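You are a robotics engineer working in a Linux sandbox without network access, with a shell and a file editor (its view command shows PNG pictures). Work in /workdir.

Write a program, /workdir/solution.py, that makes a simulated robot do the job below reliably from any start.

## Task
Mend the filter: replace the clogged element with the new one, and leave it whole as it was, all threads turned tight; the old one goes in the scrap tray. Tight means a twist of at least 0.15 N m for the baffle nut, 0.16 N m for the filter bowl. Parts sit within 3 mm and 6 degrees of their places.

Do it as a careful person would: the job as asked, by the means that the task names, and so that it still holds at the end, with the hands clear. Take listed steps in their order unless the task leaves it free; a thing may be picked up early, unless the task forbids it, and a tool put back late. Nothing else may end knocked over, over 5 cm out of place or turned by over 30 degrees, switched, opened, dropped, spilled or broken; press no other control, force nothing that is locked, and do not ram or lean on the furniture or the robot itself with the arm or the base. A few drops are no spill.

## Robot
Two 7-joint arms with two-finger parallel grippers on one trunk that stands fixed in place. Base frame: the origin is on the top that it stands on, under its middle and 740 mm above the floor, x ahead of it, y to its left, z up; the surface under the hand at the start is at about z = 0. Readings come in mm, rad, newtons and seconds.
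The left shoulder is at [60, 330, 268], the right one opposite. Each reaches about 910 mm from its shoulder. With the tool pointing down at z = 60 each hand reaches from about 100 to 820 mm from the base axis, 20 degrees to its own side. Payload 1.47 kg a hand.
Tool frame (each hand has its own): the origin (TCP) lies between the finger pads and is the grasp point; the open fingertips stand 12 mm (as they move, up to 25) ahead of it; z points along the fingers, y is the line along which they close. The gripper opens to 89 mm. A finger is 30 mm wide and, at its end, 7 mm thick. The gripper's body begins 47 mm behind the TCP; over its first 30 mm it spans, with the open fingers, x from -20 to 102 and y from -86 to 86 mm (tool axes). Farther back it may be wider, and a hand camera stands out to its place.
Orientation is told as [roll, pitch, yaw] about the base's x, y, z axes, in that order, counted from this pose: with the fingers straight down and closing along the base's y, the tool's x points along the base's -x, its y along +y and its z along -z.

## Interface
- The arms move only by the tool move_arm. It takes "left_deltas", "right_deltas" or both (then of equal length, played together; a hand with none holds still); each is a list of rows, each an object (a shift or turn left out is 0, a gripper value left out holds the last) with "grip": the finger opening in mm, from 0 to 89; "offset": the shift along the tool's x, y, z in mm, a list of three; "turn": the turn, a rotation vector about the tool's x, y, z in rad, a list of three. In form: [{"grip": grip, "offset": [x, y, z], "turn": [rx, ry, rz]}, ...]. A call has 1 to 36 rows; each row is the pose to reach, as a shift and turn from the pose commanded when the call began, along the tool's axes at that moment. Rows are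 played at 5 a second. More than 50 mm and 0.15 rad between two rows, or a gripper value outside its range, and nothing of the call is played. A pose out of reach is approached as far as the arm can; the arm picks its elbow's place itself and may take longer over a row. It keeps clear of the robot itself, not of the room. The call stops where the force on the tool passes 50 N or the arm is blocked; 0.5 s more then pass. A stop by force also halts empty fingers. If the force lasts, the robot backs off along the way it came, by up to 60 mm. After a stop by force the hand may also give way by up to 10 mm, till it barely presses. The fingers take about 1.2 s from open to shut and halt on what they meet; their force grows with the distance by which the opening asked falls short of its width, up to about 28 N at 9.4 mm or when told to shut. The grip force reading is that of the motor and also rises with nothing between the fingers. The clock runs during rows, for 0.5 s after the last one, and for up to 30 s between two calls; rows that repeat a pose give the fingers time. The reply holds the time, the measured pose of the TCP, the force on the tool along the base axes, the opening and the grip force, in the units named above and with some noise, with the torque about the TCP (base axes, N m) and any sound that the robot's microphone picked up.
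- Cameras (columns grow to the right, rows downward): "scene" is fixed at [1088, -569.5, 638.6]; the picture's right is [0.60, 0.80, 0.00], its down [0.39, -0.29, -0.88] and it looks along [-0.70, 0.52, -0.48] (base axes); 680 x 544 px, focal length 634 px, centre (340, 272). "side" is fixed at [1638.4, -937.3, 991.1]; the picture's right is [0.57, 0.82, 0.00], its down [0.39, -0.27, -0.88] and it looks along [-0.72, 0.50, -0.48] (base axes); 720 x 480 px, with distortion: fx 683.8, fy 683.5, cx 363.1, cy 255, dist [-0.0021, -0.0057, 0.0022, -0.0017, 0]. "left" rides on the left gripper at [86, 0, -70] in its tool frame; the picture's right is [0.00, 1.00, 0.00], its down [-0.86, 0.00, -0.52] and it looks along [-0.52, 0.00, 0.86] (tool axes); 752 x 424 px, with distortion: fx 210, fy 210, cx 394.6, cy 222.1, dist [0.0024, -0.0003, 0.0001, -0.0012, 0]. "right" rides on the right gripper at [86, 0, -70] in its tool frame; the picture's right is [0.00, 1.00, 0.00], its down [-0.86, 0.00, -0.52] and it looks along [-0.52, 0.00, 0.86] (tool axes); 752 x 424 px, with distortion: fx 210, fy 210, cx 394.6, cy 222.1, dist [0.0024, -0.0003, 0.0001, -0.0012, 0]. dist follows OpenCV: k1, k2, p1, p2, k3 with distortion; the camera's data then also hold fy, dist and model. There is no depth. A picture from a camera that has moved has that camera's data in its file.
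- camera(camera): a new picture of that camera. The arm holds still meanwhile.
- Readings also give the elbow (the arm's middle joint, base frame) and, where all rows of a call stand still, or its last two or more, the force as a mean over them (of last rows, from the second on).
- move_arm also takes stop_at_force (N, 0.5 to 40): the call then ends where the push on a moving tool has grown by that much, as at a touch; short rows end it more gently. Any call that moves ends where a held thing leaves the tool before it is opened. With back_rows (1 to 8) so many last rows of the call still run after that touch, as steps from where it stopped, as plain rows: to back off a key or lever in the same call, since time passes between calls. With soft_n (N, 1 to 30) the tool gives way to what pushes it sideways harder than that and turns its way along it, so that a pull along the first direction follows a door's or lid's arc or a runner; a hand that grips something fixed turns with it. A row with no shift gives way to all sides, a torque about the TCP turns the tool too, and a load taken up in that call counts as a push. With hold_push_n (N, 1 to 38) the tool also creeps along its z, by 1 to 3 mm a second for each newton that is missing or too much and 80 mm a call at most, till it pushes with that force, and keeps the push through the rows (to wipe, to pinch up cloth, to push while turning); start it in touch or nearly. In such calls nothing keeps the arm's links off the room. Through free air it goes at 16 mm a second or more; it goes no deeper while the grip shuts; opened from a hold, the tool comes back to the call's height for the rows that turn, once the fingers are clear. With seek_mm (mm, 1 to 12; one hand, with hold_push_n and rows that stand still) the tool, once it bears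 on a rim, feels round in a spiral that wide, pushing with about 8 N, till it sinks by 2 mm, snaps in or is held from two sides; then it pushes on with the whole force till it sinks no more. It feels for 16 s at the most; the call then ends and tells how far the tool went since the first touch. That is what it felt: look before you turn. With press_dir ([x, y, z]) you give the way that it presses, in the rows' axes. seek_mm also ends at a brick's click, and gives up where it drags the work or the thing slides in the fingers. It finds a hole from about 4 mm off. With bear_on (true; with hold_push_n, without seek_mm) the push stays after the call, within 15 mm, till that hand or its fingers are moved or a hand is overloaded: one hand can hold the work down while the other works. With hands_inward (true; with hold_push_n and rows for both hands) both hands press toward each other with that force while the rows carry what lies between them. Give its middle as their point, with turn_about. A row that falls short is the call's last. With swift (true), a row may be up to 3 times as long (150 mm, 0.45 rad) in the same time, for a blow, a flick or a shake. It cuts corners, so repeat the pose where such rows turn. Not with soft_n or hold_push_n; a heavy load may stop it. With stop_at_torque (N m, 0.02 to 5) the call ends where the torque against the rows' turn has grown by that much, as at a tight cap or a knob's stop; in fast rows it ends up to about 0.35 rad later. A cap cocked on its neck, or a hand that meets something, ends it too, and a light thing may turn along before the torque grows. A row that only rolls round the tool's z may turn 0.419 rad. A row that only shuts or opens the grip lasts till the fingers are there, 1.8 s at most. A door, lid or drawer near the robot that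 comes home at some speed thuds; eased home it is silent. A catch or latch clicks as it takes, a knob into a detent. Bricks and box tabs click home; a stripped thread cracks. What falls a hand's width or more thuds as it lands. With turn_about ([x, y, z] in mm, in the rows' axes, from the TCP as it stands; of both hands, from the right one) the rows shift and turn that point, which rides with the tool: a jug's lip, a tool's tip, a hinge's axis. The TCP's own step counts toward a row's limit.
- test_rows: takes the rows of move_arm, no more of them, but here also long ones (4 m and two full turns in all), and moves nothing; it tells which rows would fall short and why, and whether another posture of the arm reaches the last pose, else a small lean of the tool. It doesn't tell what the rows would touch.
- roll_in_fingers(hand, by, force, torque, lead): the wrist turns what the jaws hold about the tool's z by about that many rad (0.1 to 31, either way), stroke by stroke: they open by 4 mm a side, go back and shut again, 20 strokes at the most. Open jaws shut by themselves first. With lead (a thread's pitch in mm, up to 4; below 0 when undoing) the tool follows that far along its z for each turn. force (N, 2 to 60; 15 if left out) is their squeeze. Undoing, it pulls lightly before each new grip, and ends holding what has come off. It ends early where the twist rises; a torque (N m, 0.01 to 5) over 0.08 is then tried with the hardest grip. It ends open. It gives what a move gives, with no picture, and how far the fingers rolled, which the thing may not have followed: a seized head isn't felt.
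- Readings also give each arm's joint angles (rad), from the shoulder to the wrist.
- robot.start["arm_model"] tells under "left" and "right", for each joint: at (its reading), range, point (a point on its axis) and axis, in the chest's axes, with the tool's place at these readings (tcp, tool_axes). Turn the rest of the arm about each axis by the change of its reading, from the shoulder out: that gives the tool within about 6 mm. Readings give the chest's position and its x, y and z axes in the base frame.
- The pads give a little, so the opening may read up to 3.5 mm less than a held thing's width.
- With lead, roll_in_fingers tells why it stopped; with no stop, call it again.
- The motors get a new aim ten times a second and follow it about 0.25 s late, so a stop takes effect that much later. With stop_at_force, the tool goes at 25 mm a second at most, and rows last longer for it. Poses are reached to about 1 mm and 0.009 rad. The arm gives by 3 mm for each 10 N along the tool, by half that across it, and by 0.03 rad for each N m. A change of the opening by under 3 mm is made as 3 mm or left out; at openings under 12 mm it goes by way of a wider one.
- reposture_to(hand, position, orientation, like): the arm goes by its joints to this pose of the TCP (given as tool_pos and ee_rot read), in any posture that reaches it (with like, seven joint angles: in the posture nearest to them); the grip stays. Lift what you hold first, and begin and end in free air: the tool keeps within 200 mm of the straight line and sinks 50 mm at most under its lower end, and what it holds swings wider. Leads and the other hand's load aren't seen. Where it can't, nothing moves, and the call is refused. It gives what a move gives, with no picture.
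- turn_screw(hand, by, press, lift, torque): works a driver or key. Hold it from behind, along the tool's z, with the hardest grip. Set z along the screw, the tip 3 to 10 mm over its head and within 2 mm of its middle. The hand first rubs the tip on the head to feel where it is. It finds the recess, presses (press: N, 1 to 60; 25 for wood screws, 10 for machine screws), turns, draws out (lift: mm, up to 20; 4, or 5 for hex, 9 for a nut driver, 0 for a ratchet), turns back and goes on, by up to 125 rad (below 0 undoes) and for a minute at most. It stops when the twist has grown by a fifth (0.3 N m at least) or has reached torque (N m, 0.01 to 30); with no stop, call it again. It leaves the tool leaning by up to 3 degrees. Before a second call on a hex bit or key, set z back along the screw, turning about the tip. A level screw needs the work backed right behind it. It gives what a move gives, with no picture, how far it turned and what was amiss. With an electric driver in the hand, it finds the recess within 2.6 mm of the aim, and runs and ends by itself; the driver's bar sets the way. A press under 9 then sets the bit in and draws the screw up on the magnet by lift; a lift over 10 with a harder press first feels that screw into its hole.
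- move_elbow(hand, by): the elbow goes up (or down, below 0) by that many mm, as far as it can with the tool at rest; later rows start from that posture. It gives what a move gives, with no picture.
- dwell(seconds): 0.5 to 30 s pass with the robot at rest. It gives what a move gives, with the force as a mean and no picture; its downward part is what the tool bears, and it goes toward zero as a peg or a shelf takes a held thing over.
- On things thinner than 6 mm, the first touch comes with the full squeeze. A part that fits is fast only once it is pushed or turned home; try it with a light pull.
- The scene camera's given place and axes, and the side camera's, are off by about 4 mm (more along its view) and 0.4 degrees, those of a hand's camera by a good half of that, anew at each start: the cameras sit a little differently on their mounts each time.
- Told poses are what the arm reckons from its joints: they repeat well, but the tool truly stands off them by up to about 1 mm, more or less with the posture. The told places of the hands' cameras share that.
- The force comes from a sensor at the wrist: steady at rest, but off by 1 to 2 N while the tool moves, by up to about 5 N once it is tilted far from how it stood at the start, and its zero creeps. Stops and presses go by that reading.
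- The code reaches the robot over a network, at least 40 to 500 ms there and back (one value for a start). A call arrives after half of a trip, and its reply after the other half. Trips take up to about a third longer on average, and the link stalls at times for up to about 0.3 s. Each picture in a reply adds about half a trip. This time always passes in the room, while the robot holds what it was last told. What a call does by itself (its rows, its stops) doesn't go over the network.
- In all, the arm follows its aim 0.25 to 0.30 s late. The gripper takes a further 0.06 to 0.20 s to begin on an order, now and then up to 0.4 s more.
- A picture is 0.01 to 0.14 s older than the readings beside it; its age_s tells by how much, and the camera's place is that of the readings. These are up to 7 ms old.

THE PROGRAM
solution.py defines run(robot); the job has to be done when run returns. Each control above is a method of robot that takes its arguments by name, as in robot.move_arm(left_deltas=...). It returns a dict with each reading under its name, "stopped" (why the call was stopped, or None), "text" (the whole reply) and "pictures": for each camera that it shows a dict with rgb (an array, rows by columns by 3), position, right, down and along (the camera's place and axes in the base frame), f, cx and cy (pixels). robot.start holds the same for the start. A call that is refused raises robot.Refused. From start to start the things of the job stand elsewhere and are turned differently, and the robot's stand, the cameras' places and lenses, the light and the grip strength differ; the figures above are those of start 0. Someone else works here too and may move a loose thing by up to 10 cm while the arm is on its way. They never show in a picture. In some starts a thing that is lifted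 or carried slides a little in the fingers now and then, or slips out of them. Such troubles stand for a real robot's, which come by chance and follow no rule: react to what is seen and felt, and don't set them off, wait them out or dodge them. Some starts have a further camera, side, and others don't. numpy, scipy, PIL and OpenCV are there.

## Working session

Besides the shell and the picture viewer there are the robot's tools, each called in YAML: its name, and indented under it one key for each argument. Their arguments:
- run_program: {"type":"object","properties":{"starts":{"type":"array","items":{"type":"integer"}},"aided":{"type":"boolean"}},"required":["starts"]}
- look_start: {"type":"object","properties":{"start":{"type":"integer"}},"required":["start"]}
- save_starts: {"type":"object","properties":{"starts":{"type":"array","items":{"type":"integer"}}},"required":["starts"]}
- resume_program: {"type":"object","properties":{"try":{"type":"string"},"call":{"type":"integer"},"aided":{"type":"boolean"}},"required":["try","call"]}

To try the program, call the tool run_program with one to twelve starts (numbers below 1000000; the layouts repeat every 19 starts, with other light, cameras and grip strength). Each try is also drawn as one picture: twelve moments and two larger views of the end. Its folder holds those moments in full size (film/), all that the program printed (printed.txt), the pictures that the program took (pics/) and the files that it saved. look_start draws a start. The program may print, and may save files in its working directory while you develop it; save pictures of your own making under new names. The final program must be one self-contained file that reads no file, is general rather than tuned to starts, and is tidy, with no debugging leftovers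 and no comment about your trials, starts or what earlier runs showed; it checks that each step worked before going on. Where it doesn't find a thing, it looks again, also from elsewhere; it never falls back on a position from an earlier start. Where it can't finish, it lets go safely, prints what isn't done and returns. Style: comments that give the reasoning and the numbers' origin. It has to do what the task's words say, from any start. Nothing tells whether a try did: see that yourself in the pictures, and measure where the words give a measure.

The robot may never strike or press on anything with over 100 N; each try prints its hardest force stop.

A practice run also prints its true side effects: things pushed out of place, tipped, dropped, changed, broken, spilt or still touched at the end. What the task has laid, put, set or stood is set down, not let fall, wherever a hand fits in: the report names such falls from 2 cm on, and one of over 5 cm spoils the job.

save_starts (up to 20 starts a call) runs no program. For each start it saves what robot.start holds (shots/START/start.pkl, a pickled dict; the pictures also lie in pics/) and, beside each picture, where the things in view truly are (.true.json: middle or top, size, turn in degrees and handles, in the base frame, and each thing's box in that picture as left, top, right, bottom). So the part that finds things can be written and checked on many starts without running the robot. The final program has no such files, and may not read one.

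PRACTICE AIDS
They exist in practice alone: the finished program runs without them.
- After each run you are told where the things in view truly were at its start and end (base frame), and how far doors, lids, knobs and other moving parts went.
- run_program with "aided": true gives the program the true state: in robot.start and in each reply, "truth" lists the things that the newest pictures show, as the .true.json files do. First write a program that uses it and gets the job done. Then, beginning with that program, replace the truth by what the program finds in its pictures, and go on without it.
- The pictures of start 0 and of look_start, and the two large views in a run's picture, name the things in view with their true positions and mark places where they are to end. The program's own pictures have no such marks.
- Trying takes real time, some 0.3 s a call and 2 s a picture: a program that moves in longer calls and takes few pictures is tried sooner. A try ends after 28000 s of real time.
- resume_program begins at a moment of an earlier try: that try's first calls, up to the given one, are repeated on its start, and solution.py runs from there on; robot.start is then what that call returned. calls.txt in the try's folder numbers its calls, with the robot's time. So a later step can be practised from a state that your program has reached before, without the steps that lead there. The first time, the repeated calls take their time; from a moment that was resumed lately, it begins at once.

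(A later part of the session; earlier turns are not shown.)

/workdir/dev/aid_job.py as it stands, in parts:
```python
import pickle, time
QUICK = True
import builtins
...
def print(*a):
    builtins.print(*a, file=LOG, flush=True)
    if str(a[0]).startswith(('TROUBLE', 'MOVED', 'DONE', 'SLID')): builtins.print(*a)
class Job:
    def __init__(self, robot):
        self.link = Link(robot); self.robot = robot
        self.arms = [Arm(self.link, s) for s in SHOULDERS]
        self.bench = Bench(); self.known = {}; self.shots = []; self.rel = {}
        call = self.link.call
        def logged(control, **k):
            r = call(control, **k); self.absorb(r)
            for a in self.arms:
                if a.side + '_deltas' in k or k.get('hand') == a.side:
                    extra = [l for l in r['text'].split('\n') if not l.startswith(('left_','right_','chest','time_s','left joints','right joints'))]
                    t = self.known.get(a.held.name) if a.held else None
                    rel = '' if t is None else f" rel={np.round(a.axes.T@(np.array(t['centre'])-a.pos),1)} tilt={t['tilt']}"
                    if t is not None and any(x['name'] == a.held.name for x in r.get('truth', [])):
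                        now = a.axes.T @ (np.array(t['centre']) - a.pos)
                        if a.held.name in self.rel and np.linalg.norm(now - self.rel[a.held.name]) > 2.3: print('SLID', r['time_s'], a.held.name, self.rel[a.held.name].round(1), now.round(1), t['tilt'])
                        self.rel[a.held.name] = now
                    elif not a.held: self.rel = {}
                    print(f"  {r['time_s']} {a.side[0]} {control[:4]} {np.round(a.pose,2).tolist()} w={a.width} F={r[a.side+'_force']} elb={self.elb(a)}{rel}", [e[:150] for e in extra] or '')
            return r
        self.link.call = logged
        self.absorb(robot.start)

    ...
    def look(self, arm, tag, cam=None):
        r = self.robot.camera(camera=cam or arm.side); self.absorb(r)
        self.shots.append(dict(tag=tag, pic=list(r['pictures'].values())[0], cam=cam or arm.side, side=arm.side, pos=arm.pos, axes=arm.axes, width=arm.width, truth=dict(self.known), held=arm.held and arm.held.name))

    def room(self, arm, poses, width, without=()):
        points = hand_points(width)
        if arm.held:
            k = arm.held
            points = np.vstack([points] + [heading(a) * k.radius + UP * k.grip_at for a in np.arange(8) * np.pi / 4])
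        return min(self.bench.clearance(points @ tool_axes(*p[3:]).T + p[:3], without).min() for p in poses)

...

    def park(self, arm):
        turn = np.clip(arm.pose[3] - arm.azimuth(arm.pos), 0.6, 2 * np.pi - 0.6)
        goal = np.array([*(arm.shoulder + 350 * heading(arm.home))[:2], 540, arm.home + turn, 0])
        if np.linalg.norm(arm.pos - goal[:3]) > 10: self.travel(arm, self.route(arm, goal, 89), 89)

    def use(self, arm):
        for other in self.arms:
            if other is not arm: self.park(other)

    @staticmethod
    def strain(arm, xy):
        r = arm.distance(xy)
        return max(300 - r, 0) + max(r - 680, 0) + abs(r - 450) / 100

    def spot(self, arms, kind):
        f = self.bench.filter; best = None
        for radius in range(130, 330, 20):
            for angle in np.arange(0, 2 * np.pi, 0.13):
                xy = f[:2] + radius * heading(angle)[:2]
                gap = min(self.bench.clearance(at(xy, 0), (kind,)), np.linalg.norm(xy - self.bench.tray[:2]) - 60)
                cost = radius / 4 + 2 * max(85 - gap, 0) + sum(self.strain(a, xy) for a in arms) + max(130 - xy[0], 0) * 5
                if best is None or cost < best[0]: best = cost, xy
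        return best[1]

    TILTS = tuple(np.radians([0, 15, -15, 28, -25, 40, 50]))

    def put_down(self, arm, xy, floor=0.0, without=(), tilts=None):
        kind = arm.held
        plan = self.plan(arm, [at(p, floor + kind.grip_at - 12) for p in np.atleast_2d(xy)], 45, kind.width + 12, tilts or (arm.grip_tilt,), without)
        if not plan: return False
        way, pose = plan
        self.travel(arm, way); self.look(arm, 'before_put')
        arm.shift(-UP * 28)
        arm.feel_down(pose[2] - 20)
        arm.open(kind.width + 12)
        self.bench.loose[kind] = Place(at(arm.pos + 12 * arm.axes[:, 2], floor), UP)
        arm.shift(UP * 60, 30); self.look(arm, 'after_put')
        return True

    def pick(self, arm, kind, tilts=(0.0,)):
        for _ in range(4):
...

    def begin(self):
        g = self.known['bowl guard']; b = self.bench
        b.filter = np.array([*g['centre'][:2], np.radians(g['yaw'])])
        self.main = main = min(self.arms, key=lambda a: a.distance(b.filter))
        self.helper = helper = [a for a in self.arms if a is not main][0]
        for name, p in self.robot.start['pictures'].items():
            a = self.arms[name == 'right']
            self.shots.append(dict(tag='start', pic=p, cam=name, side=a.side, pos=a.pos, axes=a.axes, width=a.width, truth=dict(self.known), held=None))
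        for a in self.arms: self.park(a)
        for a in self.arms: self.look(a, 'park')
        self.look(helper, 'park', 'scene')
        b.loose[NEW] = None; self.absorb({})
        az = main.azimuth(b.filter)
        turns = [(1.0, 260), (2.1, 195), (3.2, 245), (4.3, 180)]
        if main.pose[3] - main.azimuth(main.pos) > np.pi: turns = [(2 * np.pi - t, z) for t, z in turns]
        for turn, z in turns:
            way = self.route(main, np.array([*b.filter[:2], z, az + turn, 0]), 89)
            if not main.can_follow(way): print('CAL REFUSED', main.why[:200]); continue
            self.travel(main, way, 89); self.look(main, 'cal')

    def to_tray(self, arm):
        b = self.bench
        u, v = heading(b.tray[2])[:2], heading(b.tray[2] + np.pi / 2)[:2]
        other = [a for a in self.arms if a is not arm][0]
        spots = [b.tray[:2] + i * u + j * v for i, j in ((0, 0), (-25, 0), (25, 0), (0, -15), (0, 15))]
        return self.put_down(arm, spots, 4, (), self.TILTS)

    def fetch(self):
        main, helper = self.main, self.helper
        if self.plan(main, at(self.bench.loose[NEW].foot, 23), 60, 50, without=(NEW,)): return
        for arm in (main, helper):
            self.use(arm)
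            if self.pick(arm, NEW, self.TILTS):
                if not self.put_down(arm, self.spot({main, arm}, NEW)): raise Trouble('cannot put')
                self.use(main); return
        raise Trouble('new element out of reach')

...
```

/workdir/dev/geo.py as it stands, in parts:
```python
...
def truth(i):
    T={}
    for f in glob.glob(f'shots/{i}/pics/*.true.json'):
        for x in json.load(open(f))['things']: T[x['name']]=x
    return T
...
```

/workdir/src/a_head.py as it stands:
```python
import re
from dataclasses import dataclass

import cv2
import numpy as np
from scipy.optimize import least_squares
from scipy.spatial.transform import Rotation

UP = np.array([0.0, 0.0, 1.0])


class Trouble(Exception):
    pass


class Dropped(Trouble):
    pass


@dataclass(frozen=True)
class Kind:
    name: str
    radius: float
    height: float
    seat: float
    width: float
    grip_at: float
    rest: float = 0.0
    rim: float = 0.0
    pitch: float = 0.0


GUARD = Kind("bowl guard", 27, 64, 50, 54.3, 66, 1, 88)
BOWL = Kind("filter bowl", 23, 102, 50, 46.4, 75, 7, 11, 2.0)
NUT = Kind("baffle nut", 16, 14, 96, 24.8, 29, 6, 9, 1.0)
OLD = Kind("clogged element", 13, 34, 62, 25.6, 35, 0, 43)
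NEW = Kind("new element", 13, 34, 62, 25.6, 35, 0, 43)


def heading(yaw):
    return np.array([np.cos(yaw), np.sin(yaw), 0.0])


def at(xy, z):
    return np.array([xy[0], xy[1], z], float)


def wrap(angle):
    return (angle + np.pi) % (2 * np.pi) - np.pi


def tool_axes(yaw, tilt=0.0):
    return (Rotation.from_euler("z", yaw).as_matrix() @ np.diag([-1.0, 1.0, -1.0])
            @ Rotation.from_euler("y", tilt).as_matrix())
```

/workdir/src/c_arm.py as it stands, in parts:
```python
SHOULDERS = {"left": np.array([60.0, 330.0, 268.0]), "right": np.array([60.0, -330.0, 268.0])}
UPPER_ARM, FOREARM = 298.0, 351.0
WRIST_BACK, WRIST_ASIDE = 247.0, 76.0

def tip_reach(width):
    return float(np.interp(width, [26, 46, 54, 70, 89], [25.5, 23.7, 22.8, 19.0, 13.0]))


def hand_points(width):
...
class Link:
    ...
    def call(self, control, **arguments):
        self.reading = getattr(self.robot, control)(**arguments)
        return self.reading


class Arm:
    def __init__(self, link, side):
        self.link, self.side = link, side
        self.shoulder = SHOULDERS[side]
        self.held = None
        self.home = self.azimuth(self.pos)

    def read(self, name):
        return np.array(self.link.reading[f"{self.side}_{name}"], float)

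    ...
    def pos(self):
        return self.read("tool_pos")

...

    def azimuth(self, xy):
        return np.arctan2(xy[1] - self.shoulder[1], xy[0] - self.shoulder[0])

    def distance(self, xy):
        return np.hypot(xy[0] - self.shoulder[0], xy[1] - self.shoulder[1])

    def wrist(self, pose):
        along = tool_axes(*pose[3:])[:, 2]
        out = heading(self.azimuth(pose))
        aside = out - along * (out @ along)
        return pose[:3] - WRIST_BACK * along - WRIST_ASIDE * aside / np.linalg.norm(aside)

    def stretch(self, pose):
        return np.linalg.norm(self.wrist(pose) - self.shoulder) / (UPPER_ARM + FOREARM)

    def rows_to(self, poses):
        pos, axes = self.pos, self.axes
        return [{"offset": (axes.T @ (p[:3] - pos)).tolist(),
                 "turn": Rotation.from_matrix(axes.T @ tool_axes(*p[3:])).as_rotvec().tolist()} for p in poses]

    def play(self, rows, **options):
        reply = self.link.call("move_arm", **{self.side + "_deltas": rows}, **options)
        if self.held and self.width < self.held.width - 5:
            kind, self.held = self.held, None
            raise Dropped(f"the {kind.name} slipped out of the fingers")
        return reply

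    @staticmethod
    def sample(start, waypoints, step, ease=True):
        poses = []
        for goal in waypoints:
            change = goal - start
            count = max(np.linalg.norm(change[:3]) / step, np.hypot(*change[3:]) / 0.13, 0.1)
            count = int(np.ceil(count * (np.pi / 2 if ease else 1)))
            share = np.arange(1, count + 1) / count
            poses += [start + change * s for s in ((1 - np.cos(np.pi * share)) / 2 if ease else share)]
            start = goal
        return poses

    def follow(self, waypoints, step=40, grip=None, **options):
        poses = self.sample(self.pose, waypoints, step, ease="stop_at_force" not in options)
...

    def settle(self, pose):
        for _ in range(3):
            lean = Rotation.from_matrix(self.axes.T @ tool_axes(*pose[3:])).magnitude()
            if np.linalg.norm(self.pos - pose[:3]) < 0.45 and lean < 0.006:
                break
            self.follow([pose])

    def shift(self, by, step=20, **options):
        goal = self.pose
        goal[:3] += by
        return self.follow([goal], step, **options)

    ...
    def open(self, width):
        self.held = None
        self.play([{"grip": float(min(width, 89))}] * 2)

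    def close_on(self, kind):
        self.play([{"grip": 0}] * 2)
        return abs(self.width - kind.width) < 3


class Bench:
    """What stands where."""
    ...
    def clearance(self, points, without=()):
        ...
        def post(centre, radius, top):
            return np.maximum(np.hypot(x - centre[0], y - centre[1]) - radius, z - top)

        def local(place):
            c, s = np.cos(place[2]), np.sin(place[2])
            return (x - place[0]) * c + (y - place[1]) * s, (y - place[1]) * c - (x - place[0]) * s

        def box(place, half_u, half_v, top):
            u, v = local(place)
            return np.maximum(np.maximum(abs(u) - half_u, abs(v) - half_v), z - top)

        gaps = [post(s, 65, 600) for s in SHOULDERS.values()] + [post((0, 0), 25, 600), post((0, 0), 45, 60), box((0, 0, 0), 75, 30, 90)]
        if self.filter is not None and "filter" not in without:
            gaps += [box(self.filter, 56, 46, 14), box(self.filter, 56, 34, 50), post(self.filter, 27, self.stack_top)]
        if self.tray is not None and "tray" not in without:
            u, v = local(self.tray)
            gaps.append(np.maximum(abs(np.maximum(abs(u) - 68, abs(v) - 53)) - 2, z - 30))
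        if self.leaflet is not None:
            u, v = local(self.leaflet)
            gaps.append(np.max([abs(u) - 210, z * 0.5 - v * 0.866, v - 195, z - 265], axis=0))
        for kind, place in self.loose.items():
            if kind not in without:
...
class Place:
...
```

View /workdir/pics/m.png

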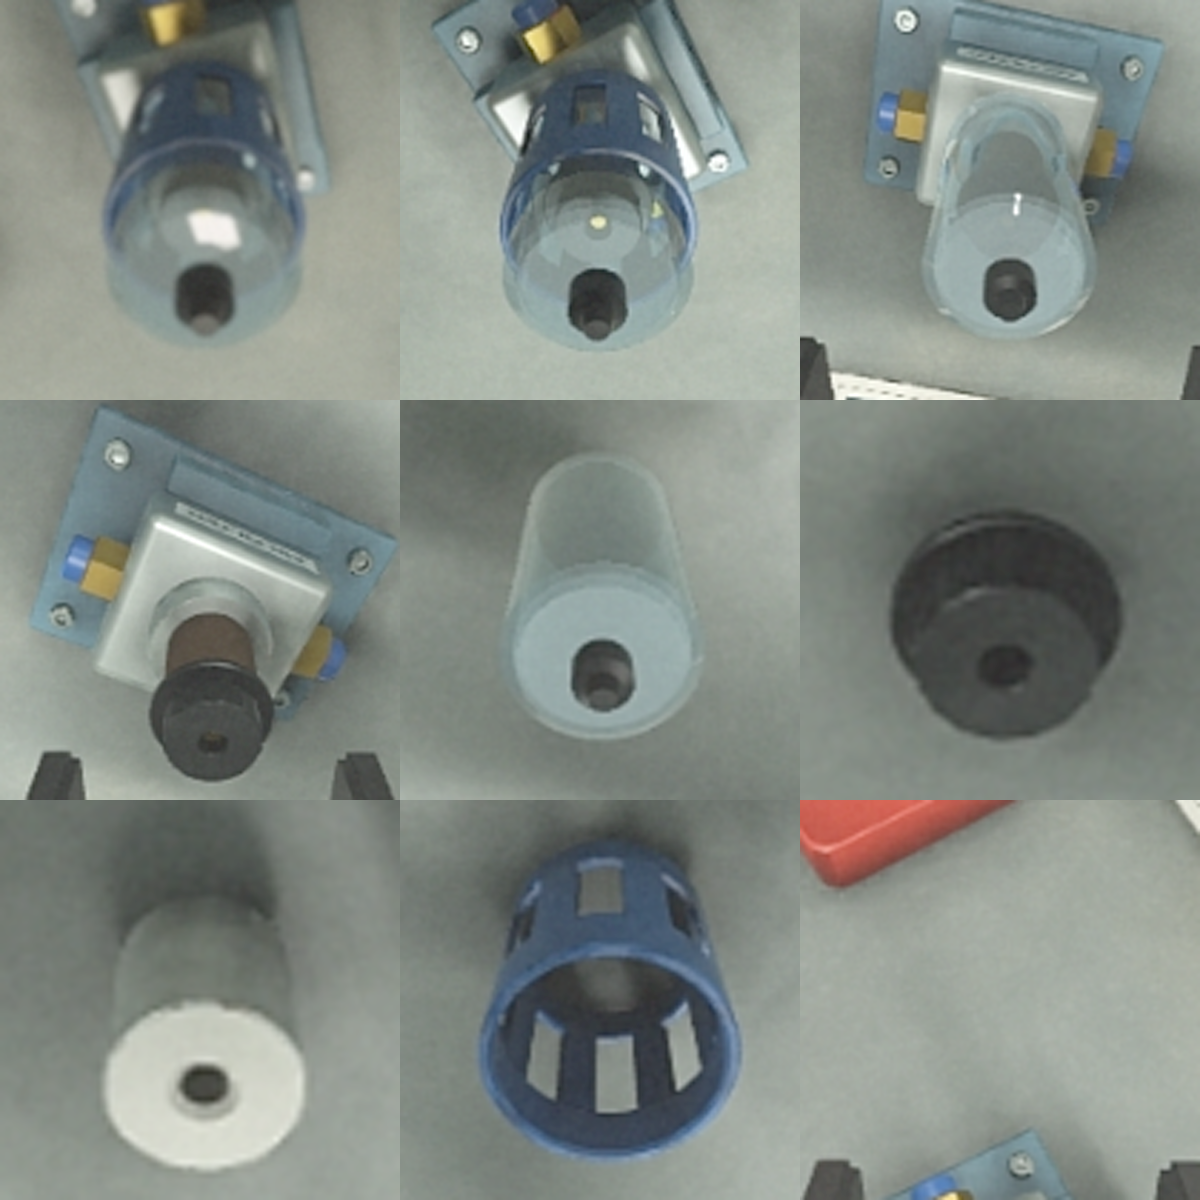

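```bash
cd /workdir && python3 - <<'E'
s=open('src/a_head.py').read()
a=s.index("def heading(yaw)")
s=s[:a]+'''def heading(yaw):
    return np.stack([np.cos(yaw), np.sin(yaw), np.zeros_like(yaw, float)], axis=-1)


def at(xy, z):
    return np.array([xy[0], xy[1], z], float)


def unit(vectors):
    return vectors / np.linalg.norm(vectors, axis=-1, keepdims=True)


def wrap(angle):
    return (angle + np.pi) % (2 * np.pi) - np.pi


def tool_axes(yaw, tilt=0.0):
    ahead, lean = heading(yaw), np.asarray(tilt)[..., None]
    return np.stack([UP * np.sin(lean) - ahead * np.cos(lean), heading(yaw + np.pi / 2),
                     -UP * np.cos(lean) - ahead * np.sin(lean)], axis=-1)
'''
open('src/a_head.py','w').write(s)
s=open('src/c_arm.py').read()
s=s.replace('''    def __init__(self, link, side):
        self.link, self.side = link, side''','''    def __init__(self, link, bench, side):
        self.link, self.bench, self.side = link, bench, side''')
a=s.index("    def azimuth(self")
b=s.index("    def rows_to(")
s=s[:a]+'''    def azimuth(self, xy):
        xy = np.asarray(xy)
        return np.arctan2(xy[..., 1] - self.shoulder[1], xy[..., 0] - self.shoulder[0])

    def distance(self, xy):
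        return np.linalg.norm(np.asarray(xy)[..., :2] - self.shoulder[:2], axis=-1)

    def wrist(self, poses):
        along = tool_axes(poses[..., 3], poses[..., 4])[..., 2]
        out = heading(self.azimuth(poses))
        aside = unit(out - along * np.sum(out * along, axis=-1, keepdims=True))
        return poses[..., :3] - WRIST_BACK * along - WRIST_ASIDE * aside

    def in_reach(self, poses):
        return np.linalg.norm(self.wrist(poses) - self.shoulder, axis=-1) < UPPER_ARM + FOREARM - 7

    def room(self, poses, width, without=()):
        points = hand_points(width)
        if self.held:
            ring = heading(np.arange(8) * np.pi / 4) * self.held.radius
            points = np.vstack([points, ring + UP * self.held.grip_at])
        axes = tool_axes(poses[..., 3], poses[..., 4])
        hand = points @ np.swapaxes(axes, -1, -2) + poses[..., None, :3]
        wrist = self.wrist(poses)
        forearm = wrist[..., None, :] + unit(self.shoulder - wrist)[..., None, :] * np.array([[0], [60], [120]])
        return np.minimum(self.bench.clearance(hand, without).min(axis=-1),
                          self.bench.clearance(forearm, (*without, "robot")).min(axis=-1) - WRIST_RADIUS)

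    def route(self, goal, width):
        ends = np.array([self.pose, goal])
        share = np.linspace(0, 1, 25)
        poses = ends[0] + share[:, None] * (ends[1] - ends[0])
        radius, azimuth = (np.interp(share, [0, 1], f(ends)) for f in (self.distance, self.azimuth))
        poses[:, :2] = (self.shoulder + radius[:, None] * heading(azimuth))[:, :2]
        gone = np.linalg.norm(poses[:, None, :2] - ends[:, :2], axis=-1)
        wanted = np.minimum(25, np.min(self.room(ends, width) - 1 + gone / 3, axis=1))
        for _ in range(40):
            tight = self.room(poses, width) < wanted
            if not tight.any():
                break
            poses[tight, 2] += 10
        else:
            return None
        top = np.argmax(poses[:, 2])
        poses[:top, 2] = np.maximum.accumulate(poses[:top, 2])
        poses[top:, 2] = np.maximum.accumulate(poses[top:, 2][::-1])[::-1]
        padded = np.pad(poses[:, 2], 1, "edge")
        poses[1:-1, 2] = np.max([padded[:-2], padded[1:-1], padded[2:]], axis=0)[1:-1]
        return poses[1:] if self.in_reach(poses[1:]).all() else None

'''+s[b:]
a=s.index("    @staticmethod\n    def sample")
b=s.index("    def settle(")
s=s[:a]+'''    def spaced(self, way, step, turn, ease=False):
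        way = np.vstack([self.pose, way])
        change = np.diff(way, axis=0)
        rows = np.maximum(np.linalg.norm(change[:, :3], axis=1) / step, np.hypot(*change[:, 3:].T) / turn)
        rows = np.r_[0, np.cumsum(rows + 1e-6)]
        share = np.linspace(0, 1, int(rows[-1] * (np.pi / 2 if ease else 1)) + 2)[1:]
        if ease:
            share = (1 - np.cos(np.pi * share)) / 2
        return [np.array([np.interp(s * rows[-1], rows, column) for column in way.T]) for s in share]

    def follow(self, way, step=40, grip=None, **options):
        poses = self.spaced(way, step, 0.13, ease="stop_at_force" not in options)
        poses.append(poses[-1])
        while poses:
            count, start = 1, self.pose
            while count < min(36, len(poses)) and np.abs(poses[count][3:] - start[3:]).sum() < 3:
                count += 1
            rows = self.rows_to(poses[:count])
            if grip is not None:
                rows[0]["grip"] = grip
            reply = self.play(rows, **options)
            if reply["stopped"] or "out of reach" in reply["text"]:
                return False
            poses = poses[count:]
        return True

    def can_follow(self, way):
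        poses = self.spaced(way, 50, 0.4)
        poses = poses[::-1][::len(poses) // 36 + 1][::-1]
        reply = self.link.robot.test_rows(**{self.side + "_deltas": self.rows_to(poses)})
        self.why = reply["text"]
        return "would fall short" not in reply["text"]

    def plan(self, points, hover, width, tilts=(0.0,), yaws=None, without=(), liked=None):
        options = []
        for point in np.atleast_2d(points):
            azimuth = self.azimuth(point)
            wanted = self.pose[3] - self.azimuth(self.pos) + azimuth if liked is None else liked
            tried = wanted + np.arange(20) * np.pi / 10 if yaws is None else np.asarray(yaws)
            for yaw in azimuth + (tried - azimuth) % (2 * np.pi):
                if abs(yaw - azimuth - np.pi) < ROLL_RANGE:
                    away = abs(yaw - wanted) if liked is None else 3 * abs(wrap(yaw - liked))
                    options += [(*point - PAD_AHEAD * tool_axes(yaw, tilt)[:, 2], yaw, tilt,
                                 4 * away + 40 * abs(tilt) + self.strain(point) / 10) for tilt in tilts]
        if not options:
            return None
        options = np.array(options)
        columns = options[:, None, :5] + np.outer([0, hover / 2, hover], [0, 0, 1, 0, 0])
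        room = self.room(columns, width, without).min(axis=1)
        usable = np.flatnonzero((room > 3) & self.in_reach(columns).all(axis=1))
        cost = options[:, 5] - 2 * np.minimum(room, 25)
        for n, index in enumerate(usable[np.argsort(cost[usable])][:60]):
            pose, _, above = columns[index]
            way = self.route(above, width)
            if way is not None and self.can_follow([*way, pose]):
                print(f'   plan {self.side} try {n} of {len(usable)} room {room[index]:.0f} psi {pose[3]-self.azimuth(pose):.2f} tilt {pose[4]:.2f} r {self.distance(pose):.0f} top {way[:,2].max():.0f}')
                return way, pose
        print('   no plan', self.side, points, len(usable), getattr(self, 'why', '')[:160])
        return None

    def strain(self, xy):
        r = self.distance(xy)
        return np.maximum(300 - r, 0) + np.maximum(r - 660, 0) + abs(r - 450) / 100

    def travel(self, way, grip=None):
        if not self.follow(way, 30 if self.held else 40, grip):
            raise Trouble("the arm was stopped on its way")

    def lower(self, pose, z, force=None):
        goal = np.array([*pose[:2], z, *pose[3:]])
        if force is None:
            return not self.follow([goal], 20)
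        over = np.array([*pose[:2], max(z, self.pos[2] - 3), *pose[3:]])
        return not self.follow([over, goal], 4, stop_at_force=force)

'''+s[b:]
s=s.replace("WRIST_BACK, WRIST_ASIDE = 247.0, 76.0","WRIST_BACK, WRIST_ASIDE, WRIST_RADIUS = 247.0, 76.0, 50.0\nPAD_AHEAD = 12.0\nROLL_RANGE = np.pi - 0.7")
s=s.replace('''        gaps = [post(s, 65, 600) for s in SHOULDERS.values()] + [post((0, 0), 25, 600), post((0, 0), 45, 60), box((0, 0, 0), 75, 30, 90)]
''','''        gaps = [np.full(x.shape, 1000.0)]
        if "robot" not in without:
            gaps += [post(s, 65, 600) for s in SHOULDERS.values()]
            gaps += [post((0, 0), 25, 600), post((0, 0), 45, 60), box((0, 0, 0), 75, 30, 90)]
''')
s=s.replace("post(self.filter, 27, self.stack_top)]","post(self.filter, 22, 62),\n                     post(self.filter, 27 if self.stack_top > 105 else 13, self.stack_top)]")
open('src/c_arm.py','w').write(s)

s=open('dev/aid_job.py').read()
s=s.replace("QUICK = True","QUICK = False")
s=s.replace("""        self.arms = [Arm(self.link, s) for s in SHOULDERS]
        self.bench = Bench(); ""","""        self.bench = Bench(); self.arms = [Arm(self.link, self.bench, s) for s in SHOULDERS]
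        """)
a=s.index("    def room(")
b=s.index("    def begin(")
s=s[:a]+'''    def park(self, arm):
        turn = np.clip(arm.pose[3] - arm.azimuth(arm.pos), 0.6, 2 * np.pi - 0.6)
        goal = np.array([*(arm.shoulder + 350 * heading(arm.home))[:2], 540, arm.home + turn, 0])
        if np.linalg.norm(arm.pos - goal[:3]) > 10: arm.travel(arm.route(goal, 89), 89)

    def use(self, arm):
        for other in self.arms:
            if other is not arm: self.park(other)

    def spot(self, arms, kind):
        f = self.bench.filter; best = None
        for radius in range(130, 330, 20):
            for angle in np.arange(0, 2 * np.pi, 0.13):
                xy = f[:2] + radius * heading(angle)[:2]
                gap = min(self.bench.clearance(at(xy, 0), (kind,)), np.linalg.norm(xy - self.bench.tray[:2]) - 60)
                cost = radius / 4 + 2 * max(85 - gap, 0) + sum(a.strain(xy) for a in arms) + max(130 - xy[0], 0) * 5
                if best is None or cost < best[0]: best = cost, xy
        return best[1]

    TILTS = tuple(np.radians([0, 15, -15, 28, -25, 36, 43, 50]))

    def put_down(self, arm, xy, floor=0.0, tilts=None):
        kind = arm.held
        plan = arm.plan([at(p, floor + kind.grip_at - 12) for p in np.atleast_2d(xy)], 45, kind.width + 12, tilts or (arm.grip_tilt,))
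        if not plan: return False
        way, pose = plan
        arm.travel(way); self.look(arm, 'before_put')
        arm.lower(pose, pose[2] + 20)
        arm.lower(pose, pose[2] - 15, 3)
        arm.open(kind.width + 12)
        self.bench.loose[kind] = Place(at(arm.pos + 12 * arm.axes[:, 2], floor), UP)
        arm.shift(UP * 55, 30); self.look(arm, 'after_put')
        return True

    def pick(self, arm, kind, tilts=(0.0,)):
        for _ in range(4):
            xy = self.bench.loose[kind].foot
            plan = arm.plan(at(xy, kind.grip_at - 12), kind.height - kind.grip_at + 60, kind.width + 24, tilts, without=(kind,))
            if not plan: return False
            way, pose = plan
            arm.travel(way, min(89, kind.width + 24)); self.look(arm, 'before_pick')
            if self.known[kind.name]['tilt'] > 10: raise Trouble('lying')
            if np.linalg.norm(xy[:2] - self.bench.loose[kind].foot[:2]) > 3: continue
            pose[:2] += self.bench.loose[kind].foot[:2] - xy[:2]
            arm.lower(pose, arm.pos[2] - 25)
            if not arm.lower(pose, pose[2], 6) and arm.close_on(kind): break
            arm.open(kind.width + 30); arm.shift(UP * 60); self.look(arm, 'missed')
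        else: raise Trouble('no grip')
        arm.held = kind; arm.grip_tilt = pose[4]; del self.bench.loose[kind]
        self.look(arm, 'gripped')
        arm.shift(UP * 30)
        return True

    def over_filter(self, arm, z, low, width):
        plan = arm.plan(at(self.bench.filter, low - 12), z - low, width, without=('filter',))
        if not plan: raise Trouble('filter out of reach')
        arm.travel(plan[0], None if arm.held else width)
        return plan[0][-1]

    def take_off(self, arm, kind):
        pose = self.over_filter(arm, self.bench.stack_top + 45, kind.seat + kind.grip_at, min(89, kind.width + 26)); self.look(arm, 'before_off')
        arm.lower(pose, kind.seat + kind.grip_at, 8)
        if not arm.close_on(kind): raise Trouble('no grip')
        if kind.pitch:
            for _ in range(6):
                r = self.link.call('roll_in_fingers', hand=arm.side, by=-31, force=30, lead=-kind.pitch)
                if r['stopped']: break
            if abs(arm.width - kind.width) > 3: raise Trouble('not off')
        arm.held = kind; arm.grip_tilt = 0.0
        top = {GUARD: 152, BOWL: 110, NUT: 105, OLD: 105}[kind]
        arm.shift(UP * 20, 5)
        arm.shift(UP * (top + 20 + kind.grip_at - arm.pos[2]), 20)
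        self.bench.stack_top = top
        self.look(arm, 'lifted')

    def touch(self, arm, pose, width, top):
        arm.lower(pose, top + tip_reach(width) + 12); arm.open(width)
        arm.lower(pose, top + tip_reach(width) - 8, 3)
        print('TOUCH', top, round(arm.pos[2] - tip_reach(arm.width), 1), arm.width)

    def put_on(self, arm, kind):
        if not self.pick(arm, kind): raise Trouble('cannot pick')
        pose = self.over_filter(arm, self.bench.stack_top + 15 + kind.grip_at, kind.seat + kind.grip_at, arm.width); self.look(arm, 'before_on')
        rel = np.array(self.known[kind.name]['centre']) - arm.pos - UP * kind.height / 2
        if np.hypot(*rel[:2]) < 1.5: rel[:2] = 0
        if abs(rel[2] + kind.grip_at) < 2: rel[2] = -kind.grip_at
        pose[:2] -= rel[:2]
        arm.lower(pose, kind.seat + kind.rim - rel[2] + 5)
        arm.lower(pose, kind.seat - rel[2] - 5, 3)
        high = arm.pos[2] + rel[2] - kind.seat - kind.rest
        print('high', kind.name, round(high, 1), (arm.pos - pose[:3])[:2].round(1))
        if high > 1.8:
            arm.play([{}] * 5, hold_push_n=6, seek_mm=4)
            print('high after seek', round(arm.pos[2] + rel[2] - kind.seat - kind.rest, 1))
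        if kind.pitch:
            arm.held = None
            for _ in range(4):
                r = self.link.call('roll_in_fingers', hand=arm.side, by=31, force=30, lead=kind.pitch, torque=0.22)
                if r['stopped']: break
            self.link.call('roll_in_fingers', hand=arm.side, by=1.5, force=30, lead=kind.pitch, torque=0.3)
            pose[3] = arm.pose[3]
            self.touch(arm, pose, *{NUT: (12, 110), BOWL: (24, 138)}[kind])
        else:
            arm.open(kind.width + 12)
            if kind is GUARD:
                self.touch(arm, pose, 48, 115)
                for _ in range(12):
                    r = arm.play([{'offset': [0, 0, 1.5]}] * 2)
                    if 'snap' in r['text'] or arm.read('force')[2] > 33: break
                self.look(arm, 'pushed')
                arm.lower(pose, arm.pos[2] + 10); self.touch(arm, pose, 48, 114); arm.shift(UP * 3); arm.open(66)
        self.bench.stack_top = max(self.bench.stack_top, kind.seat + kind.height)
        arm.shift(UP * (self.bench.stack_top + 45 - arm.pos[2])); self.look(arm, 'after_on')

'''+s[b:]
s=s.replace("way = self.route(main, np.array(","way = main.route(np.array(").replace("self.travel(main, way, 89)","main.travel(way, 89)")
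s=s.replace("for i, j in ((0, 0), (-25, 0), (25, 0), (0, -15), (0, 15))]","for i, j in ((0, 0), (-20, 0), (20, 0), (-35, 0), (35, 0), (0, -18), (0, 18))]").replace("self.put_down(arm, spots, 4, (), self.TILTS)","self.put_down(arm, spots, 4, self.TILTS)")
s=s.replace("if self.plan(main, at(self.bench.loose[NEW].foot, 23), 60, 50, without=(NEW,)): return","if main.plan(at(self.bench.loose[NEW].foot, 23), 60, 50, without=(NEW,)): return")
s=s.replace("[e[:150] for e in extra]","[e[:230] for e in extra]")
s=s.replace("""                    print(f"  {r['time_s']} {a.side[0]}""","""                    if control == 'roll_in_fingers': print('ROLL', k, r[a.side + '_wrist_torque'], {x: y for x, y in r.items() if not x.startswith(('left', 'right', 'chest', 'text', 'truth', 'pictures'))})
                    print(f"  {r['time_s']} {a.side[0]}""")
open('dev/aid_job.py','w').write(s)
E
cat src/a_head.py src/c_arm.py dev/aid_job.py > solution.py; python3 - <<'E'
import sys; sys.path.insert(0,'/workdir')
import solution as S, numpy as np, pickle, time
from scipy.spatial.transform import Rotation as R
print(np.abs(S.tool_axes(0.7,0.3)-R.from_euler('z',.7).as_matrix()@np.diag([-1,1,-1])@R.from_euler('y',.3).as_matrix()).max(), S.tool_axes(0))
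sys.path.insert(0,'/workdir/dev'); import geo
class Rb:
    start=geo.start(8)
    def test_rows(s,**k): return {'text':'ok'}
Rb.start['truth']=list(geo.truth(8).values())
j=S.Job(Rb()); j.bench.filter=np.array([600,57,np.pi]); j.bench.stack_top=105; a=j.arms[0]; a.held=S.OLD
b=j.bench;u,v=S.heading(b.tray[2])[:2],S.heading(b.tray[2]+np.pi/2)[:2]
t=time.time(); w,p=a.plan([S.at(b.tray[:2]+i*u+k*v,27) for i,k in ((0,0),(-20,0),(20,0),(-35,0),(35,0),(0,18),(0,-18))],45,38,j.TILTS); print(time.time()-t,p,w[::4].round(1), len(a.spaced(w,30,.13,True)))
E
cat log.txt; rm log.txt
```

```text
2.220446049250313e-16 [[-1.000000e+00  6.123234e-17 -0.000000e+00]
 [ 0.000000e+00  1.000000e+00 -0.000000e+00]
 [ 0.000000e+00  0.000000e+00 -1.000000e+00]]
0.11896419525146484 [ 8.43301482e+02 -1.95542612e+00  3.57762444e+01  2.56203906e+00
  7.50491578e-01] [[3.609e+02 1.849e+02 3.558e+02 1.000e-01 0.000e+00]
 [4.434e+02 1.491e+02 3.100e+02 5.000e-01 2.000e-01]
 [5.265e+02 1.147e+02 2.641e+02 1.000e+00 3.000e-01]
 [6.102e+02 8.170e+01 2.183e+02 1.400e+00 4.000e-01]
 [6.945e+02 5.000e+01 1.725e+02 1.800e+00 5.000e-01]
 [7.793e+02 1.980e+01 1.266e+02 2.200e+00 7.000e-01]] 33
   plan left try 0 of 3 room 11 psi 2.96 tilt 0.75 r 851 top 356
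```

run_program:
  starts: [41,46,48,49,50,51,52,53,54,55,56,44]
  aided: true

```text
start 41: the program ran to its end; ended at 811 s after 182 calls; force stops 0; side effects: none; picture: runs/020_start41/film.png
truly, at the start (base frame, mm): new element middle [369.0, -247.0, 17.0], turned -152.0 degrees; baffle nut middle [172.0, -182.0, 103.0], turned -45.0 degrees; filter bowl middle [172.0, -182.0, 101.0], turned -45.0 degrees; bowl guard middle [172.0, -182.0, 82.0], turned -45.0 degrees; clogged element middle [172.0, -182.0, 79.0], turned -45.0 degrees; filter scrap top [108.0, 106.0, 4.0], turned -74.0 degrees; leaflet middle [474.0, 41.0, 133.0], turned -48.0 degrees
truly, at the end (base frame, mm): new element middle [172.0, -182.0, 79.0], turned -114.0 degrees; baffle nut middle [172.0, -182.0, 103.0], turned -61.0 degrees; filter bowl middle [172.0, -182.0, 101.0], turned -32.0 degrees; bowl guard middle [172.0, -182.0, 82.0], turned -44.0 degrees; clogged element middle [107.0, 106.0, 21.0], turned 166.0 degrees; filter scrap top [108.0, 106.0, 4.0], turned -74.0 degrees; scrap tray middle [108.0, 106.0, 15.0], turned -74.0 degrees; leaflet middle [474.0, 41.0, 133.0], turned -48.0 degrees
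DONE

start 46: the program ran to its end; ended at 853 s after 184 calls; force stops 0; side effects: none; picture: runs/020_start46/film.png
truly, at the start (base frame, mm): new element middle [538.0, 174.0, 17.0], turned -69.0 degrees; baffle nut middle [600.0, 57.0, 103.0], turned 180.0 degrees; filter bowl middle [600.0, 57.0, 101.0], turned 180.0 degrees; bowl guard middle [600.0, 57.0, 82.0], turned 180.0 degrees; clogged element middle [600.0, 57.0, 79.0], turned 180.0 degrees; filter scrap top [870.0, -4.0, 4.0], turned -173.0 degrees
truly, at the end (base frame, mm): new element middle [599.0, 57.0, 79.0], turned -78.0 degrees; baffle nut middle [600.0, 57.0, 103.0], turned 43.0 degrees; filter bowl middle [600.0, 57.0, 101.0], turned -119.0 degrees; bowl guard middle [600.0, 57.0, 82.0], turned 180.0 degrees; clogged element middle [831.0, -10.0, 17.0], turned 93.0 degrees; filter scrap top [872.0, -4.0, 4.0], turned -173.0 degrees; leaflet middle [736.0, -218.0, 133.0], turned 179.0 degrees; scrap tray middle [872.0, -4.0, 15.0], turned -173.0 degrees
MOVED clogged element [840.0, -9.0, 25.0] -> [831.0, -10.0, 17.0] 90 93.0
DONE

start 48: the program ran to its end; ended at 842 s after 186 calls; force stops 0; side effects: none; picture: runs/020_start48/film.png
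truly, at the start (base frame, mm): new element middle [378.0, -82.0, 17.0], turned 87.0 degrees; baffle nut middle [243.0, -111.0, 103.0], turned -45.0 degrees; filter bowl middle [243.0, -111.0, 101.0], turned -45.0 degrees; bowl guard middle [243.0, -111.0, 82.0], turned -45.0 degrees; clogged element middle [243.0, -111.0, 79.0], turned -45.0 degrees; filter scrap top [137.0, 87.0, 4.0], turned -84.0 degrees; leaflet middle [586.0, 61.0, 133.0], turned -31.0 degrees; scrap tray middle [137.0, 87.0, 15.0], turned -84.0 degrees
truly, at the end (base frame, mm): new element middle [243.0, -111.0, 79.0], turned 102.0 degrees; baffle nut middle [243.0, -111.0, 103.0], turned -54.0 degrees; filter bowl middle [243.0, -111.0, 101.0], turned -23.0 degrees; bowl guard middle [243.0, -111.0, 83.0], turned -45.0 degrees; clogged element middle [136.0, 88.0, 21.0], turned -52.0 degrees; filter scrap top [137.0, 87.0, 4.0], turned -84.0 degrees; scrap tray middle [137.0, 87.0, 15.0], turned -84.0 degrees; leaflet middle [586.0, 61.0, 133.0], turned -31.0 degrees
DONE

start 49: the program ran to its end; ended at 836 s after 182 calls; force stops 0; side effects: none; picture: runs/020_start49/film.png
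truly, at the start (base frame, mm): new element middle [403.0, -256.0, 17.0], turned 147.0 degrees; baffle nut middle [313.0, -182.0, 103.0], turned -45.0 degrees; filter bowl middle [313.0, -182.0, 101.0], turned -45.0 degrees; bowl guard middle [313.0, -182.0, 82.0], turned -45.0 degrees; clogged element middle [313.0, -182.0, 79.0], turned -45.0 degrees; filter scrap top [179.0, -48.0, 4.0], turned -19.0 degrees; leaflet middle [540.0, -8.0, 133.0], turned -48.0 degrees; scrap tray middle [179.0, -48.0, 15.0], turned -19.0 degrees
truly, at the end (base frame, mm): new element middle [314.0, -182.0, 79.0], turned 164.0 degrees; baffle nut middle [313.0, -182.0, 103.0], turned -72.0 degrees; filter bowl middle [313.0, -182.0, 101.0], turned 31.0 degrees; bowl guard middle [313.0, -182.0, 82.0], turned -39.0 degrees; clogged element middle [179.0, -50.0, 21.0], turned -125.0 degrees; filter scrap top [179.0, -48.0, 4.0], turned -19.0 degrees; scrap tray middle [179.0, -48.0, 15.0], turned -19.0 degrees; leaflet middle [540.0, -8.0, 133.0], turned -48.0 degrees
DONE

start 50: the program ran to its end; ended at 796 s after 185 calls; force stops 0; side effects: none; picture: runs/020_start50/film.png
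truly, at the start (base frame, mm): new element middle [623.0, -99.0, 17.0], turned -146.0 degrees; baffle nut middle [500.0, -57.0, 103.0], turned 0.0 degrees; filter bowl middle [500.0, -57.0, 101.0], turned 0.0 degrees; bowl guard middle [500.0, -57.0, 82.0], turned 0.0 degrees; clogged element middle [500.0, -57.0, 79.0], turned 0.0 degrees; filter scrap top [206.0, -23.0, 4.0], turned -13.0 degrees; leaflet middle [582.0, 218.0, 133.0], turned 8.0 degrees; scrap tray middle [206.0, -23.0, 15.0], turned -13.0 degrees
truly, at the end (base frame, mm): new element middle [500.0, -58.0, 79.0], turned -137.0 degrees; baffle nut middle [500.0, -57.0, 103.0], turned -29.0 degrees; filter bowl middle [500.0, -57.0, 101.0], turned 19.0 degrees; bowl guard middle [500.0, -57.0, 82.0], turned 0.0 degrees; clogged element middle [206.0, -23.0, 21.0], turned -57.0 degrees; filter scrap top [206.0, -23.0, 4.0], turned -13.0 degrees; leaflet middle [582.0, 218.0, 133.0], turned 8.0 degrees; scrap tray middle [206.0, -23.0, 15.0], turned -13.0 degrees
MOVED baffle nut [381.0, -205.0, 7.0] -> [442.0, -217.0, 7.0] 0 -22.0
SLID 646.5 filter bowl [-0.6 -0.4 24.3] [ 0.1  0.1 28.9] 0
DONE

start 51: the program ran to its end; ended at 464 s after 100 calls; force stops 0; side effects: none; picture: runs/020_start51/film.png
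truly, at the start (base frame, mm): new element middle [457.0, -343.0, 17.0], turned 13.0 degrees; baffle nut middle [207.0, -217.0, 103.0], turned -45.0 degrees; filter bowl middle [207.0, -217.0, 101.0], turned -45.0 degrees; bowl guard middle [207.0, -217.0, 82.0], turned -45.0 degrees; clogged element middle [207.0, -217.0, 79.0], turned -45.0 degrees; filter scrap top [104.0, 102.0, 4.0], turned -67.0 degrees; leaflet middle [511.0, -69.0, 133.0], turned -32.0 degrees; scrap tray middle [104.0, 102.0, 15.0], turned -67.0 degrees
truly, at the end (base frame, mm): new element middle [452.0, -342.0, 17.0], turned 16.0 degrees; baffle nut middle [329.0, -168.0, 7.0], turned -59.0 degrees; filter bowl middle [165.0, -51.0, 51.0], turned 42.0 degrees; bowl guard middle [369.0, -268.0, 32.0], turned -72.0 degrees; clogged element middle [105.0, 103.0, 21.0], turned -17.0 degrees; filter scrap top [104.0, 102.0, 4.0], turned -67.0 degrees; leaflet middle [511.0, -69.0, 133.0], turned -32.0 degrees
SLID 183.7 filter bowl [ 0.3 -0.1 24.1] [-0.1  0.7 29.3] 0
TROUBLE the new element slipped out of the fingers

start 52: the program ran to its end; ended at 455 s after 128 calls; force stops 0; side effects: none; picture: runs/020_start52/film.png
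truly, at the start (base frame, mm): new element middle [425.0, -104.0, 17.0], turned 89.0 degrees; baffle nut middle [313.0, -182.0, 103.0], turned -45.0 degrees; filter bowl middle [313.0, -182.0, 101.0], turned -45.0 degrees; bowl guard middle [313.0, -182.0, 82.0], turned -45.0 degrees; clogged element middle [313.0, -182.0, 79.0], turned -45.0 degrees; filter scrap top [203.0, -32.0, 4.0], turned -60.0 degrees; leaflet middle [633.0, -49.0, 133.0], turned -43.0 degrees; scrap tray middle [203.0, -32.0, 15.0], turned -60.0 degrees
truly, at the end (base frame, mm): new element middle [313.0, -182.0, 79.0], turned 88.0 degrees; baffle nut middle [343.0, 143.0, 7.0], turned -28.0 degrees; filter bowl middle [378.0, -360.0, 51.0], turned -11.0 degrees; bowl guard middle [440.0, -262.0, 32.0], turned -65.0 degrees; clogged element middle [203.0, -32.0, 21.0], turned -11.0 degrees; filter scrap top [203.0, -32.0, 4.0], turned -60.0 degrees; scrap tray middle [203.0, -32.0, 15.0], turned -60.0 degrees; leaflet middle [633.0, -49.0, 133.0], turned -43.0 degrees
MOVED baffle nut [315.0, 66.0, 7.0] -> [343.0, 143.0, 7.0] 0 -28.0
TROUBLE cannot pick

start 53: the program ran to its end; ended at 935 s after 183 calls; force stops 0; side effects: none; picture: runs/020_start53/film.png
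truly, at the start (base frame, mm): new element middle [415.0, 123.0, 17.0], turned -167.0 degrees; baffle nut middle [600.0, 57.0, 103.0], turned -180.0 degrees; filter bowl middle [600.0, 57.0, 101.0], turned 180.0 degrees; bowl guard middle [600.0, 57.0, 82.0], turned 180.0 degrees; clogged element middle [600.0, 57.0, 79.0], turned -180.0 degrees; filter scrap top [865.0, 147.0, 4.0], turned 150.0 degrees; leaflet middle [593.0, -217.0, 133.0], turned 165.0 degrees
truly, at the end (base frame, mm): new element middle [600.0, 57.0, 79.0], turned -164.0 degrees; baffle nut middle [600.0, 57.0, 103.0], turned 151.0 degrees; filter bowl middle [600.0, 57.0, 101.0], turned 167.0 degrees; bowl guard middle [600.0, 57.0, 82.0], turned -179.0 degrees; clogged element middle [865.0, 149.0, 21.0], turned 42.0 degrees; filter scrap top [866.0, 147.0, 4.0], turned 150.0 degrees; leaflet middle [593.0, -217.0, 133.0], turned 165.0 degrees; scrap tray middle [866.0, 147.0, 15.0], turned 150.0 degrees
MOVED clogged element [850.0, 156.0, 25.0] -> [865.0, 149.0, 21.0] 0 42.0
DONE

start 54: the program ran to its end; ended at 897 s after 183 calls; force stops 0; side effects: none; picture: runs/020_start54/film.png
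truly, at the start (base frame, mm): new element middle [657.0, 134.0, 17.0], turned -49.0 degrees; baffle nut middle [600.0, 57.0, 103.0], turned 180.0 degrees; filter bowl middle [600.0, 57.0, 101.0], turned 180.0 degrees; bowl guard middle [600.0, 57.0, 82.0], turned 180.0 degrees; clogged element middle [600.0, 57.0, 79.0], turned 180.0 degrees; filter scrap top [888.0, 127.0, 4.0], turned 147.0 degrees; leaflet middle [698.0, -268.0, 133.0], turned -173.0 degrees
truly, at the end (base frame, mm): new element middle [599.0, 57.0, 79.0], turned -58.0 degrees; baffle nut middle [600.0, 57.0, 103.0], turned -167.0 degrees; filter bowl middle [600.0, 57.0, 101.0], turned -14.0 degrees; bowl guard middle [600.0, 57.0, 82.0], turned 180.0 degrees; clogged element middle [893.0, 133.0, 21.0], turned 70.0 degrees; filter scrap top [888.0, 127.0, 4.0], turned 147.0 degrees; leaflet middle [698.0, -268.0, 133.0], turned -173.0 degrees; scrap tray middle [888.0, 127.0, 15.0], turned 147.0 degrees
MOVED clogged element [875.0, 137.0, 26.0] -> [893.0, 133.0, 21.0] 0 70.0
DONE

start 55: the program ran to its end; ended at 806 s after 180 calls; force stops 0; side effects: none; picture: runs/020_start55/film.png
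truly, at the start (base frame, mm): new element middle [215.0, -222.0, 17.0], turned 127.0 degrees; baffle nut middle [193.0, 50.0, 103.0], turned -90.0 degrees; filter bowl middle [193.0, 50.0, 101.0], turned -90.0 degrees; bowl guard middle [193.0, 50.0, 82.0], turned -90.0 degrees; clogged element middle [193.0, 50.0, 79.0], turned -90.0 degrees; filter scrap top [217.0, 221.0, 4.0], turned -113.0 degrees; leaflet middle [508.0, -39.0, 133.0], turned -89.0 degrees; scrap tray middle [217.0, 221.0, 15.0], turned -113.0 degrees
truly, at the end (base frame, mm): new element middle [192.0, 51.0, 79.0], turned 137.0 degrees; baffle nut middle [193.0, 50.0, 103.0], turned -103.0 degrees; filter bowl middle [193.0, 50.0, 101.0], turned -18.0 degrees; bowl guard middle [193.0, 50.0, 82.0], turned -90.0 degrees; clogged element middle [217.0, 221.0, 21.0], turned -166.0 degrees; filter scrap top [217.0, 221.0, 4.0], turned -113.0 degrees; scrap tray middle [217.0, 221.0, 15.0], turned -113.0 degrees; leaflet middle [508.0, -39.0, 133.0], turned -89.0 degrees
MOVED clogged element [217.0, 221.0, 63.0] -> [217.0, 221.0, 21.0] 0 -166.0
DONE

start 56: the program ran to its end; ended at 507 s after 161 calls; force stops 0; side effects: none; picture: runs/020_start56/film.png
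truly, at the start (base frame, mm): new element middle [194.0, -278.0, 17.0], turned -4.0 degrees; baffle nut middle [193.0, -50.0, 103.0], turned -90.0 degrees; filter bowl middle [193.0, -50.0, 101.0], turned -90.0 degrees; bowl guard middle [193.0, -50.0, 82.0], turned -90.0 degrees; clogged element middle [193.0, -50.0, 79.0], turned -90.0 degrees; filter scrap top [284.0, 227.0, 4.0], turned -55.0 degrees; leaflet middle [501.0, -48.0, 133.0], turned -93.0 degrees; scrap tray middle [284.0, 227.0, 15.0], turned -55.0 degrees
truly, at the end (base frame, mm): new element middle [193.0, -50.0, 79.0], turned 24.0 degrees; baffle nut middle [131.0, 192.0, 7.0], turned -52.0 degrees; filter bowl middle [319.0, -18.0, 51.0], turned -102.0 degrees; bowl guard middle [195.0, 100.0, 32.0], turned -82.0 degrees; clogged element middle [284.0, 227.0, 21.0], turned -88.0 degrees; filter scrap top [284.0, 227.0, 4.0], turned -55.0 degrees; leaflet middle [501.0, -48.0, 133.0], turned -93.0 degrees; scrap tray middle [284.0, 227.0, 15.0], turned -55.0 degrees
TROUBLE cannot pick

start 44: the program ran to its end; ended at 826 s after 183 calls; force stops 0; side effects: none; picture: runs/020_start44/film.png
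truly, at the start (base frame, mm): new element middle [128.0, -91.0, 17.0], turned 119.0 degrees; baffle nut middle [193.0, -150.0, 103.0], turned -90.0 degrees; filter bowl middle [193.0, -150.0, 101.0], turned -90.0 degrees; bowl guard middle [193.0, -150.0, 82.0], turned -90.0 degrees; clogged element middle [193.0, -150.0, 79.0], turned -90.0 degrees; filter scrap top [192.0, 142.0, 4.0], turned -113.0 degrees; leaflet middle [590.0, -84.0, 133.0], turned -80.0 degrees
truly, at the end (base frame, mm): new element middle [193.0, -149.0, 79.0], turned 99.0 degrees; baffle nut middle [193.0, -150.0, 103.0], turned 178.0 degrees; filter bowl middle [193.0, -150.0, 101.0], turned -80.0 degrees; bowl guard middle [193.0, -150.0, 82.0], turned -91.0 degrees; clogged element middle [192.0, 143.0, 21.0], turned -51.0 degrees; filter scrap top [192.0, 142.0, 4.0], turned -113.0 degrees; scrap tray middle [192.0, 142.0, 15.0], turned -113.0 degrees; leaflet middle [590.0, -84.0, 133.0], turned -80.0 degrees
DONE
```

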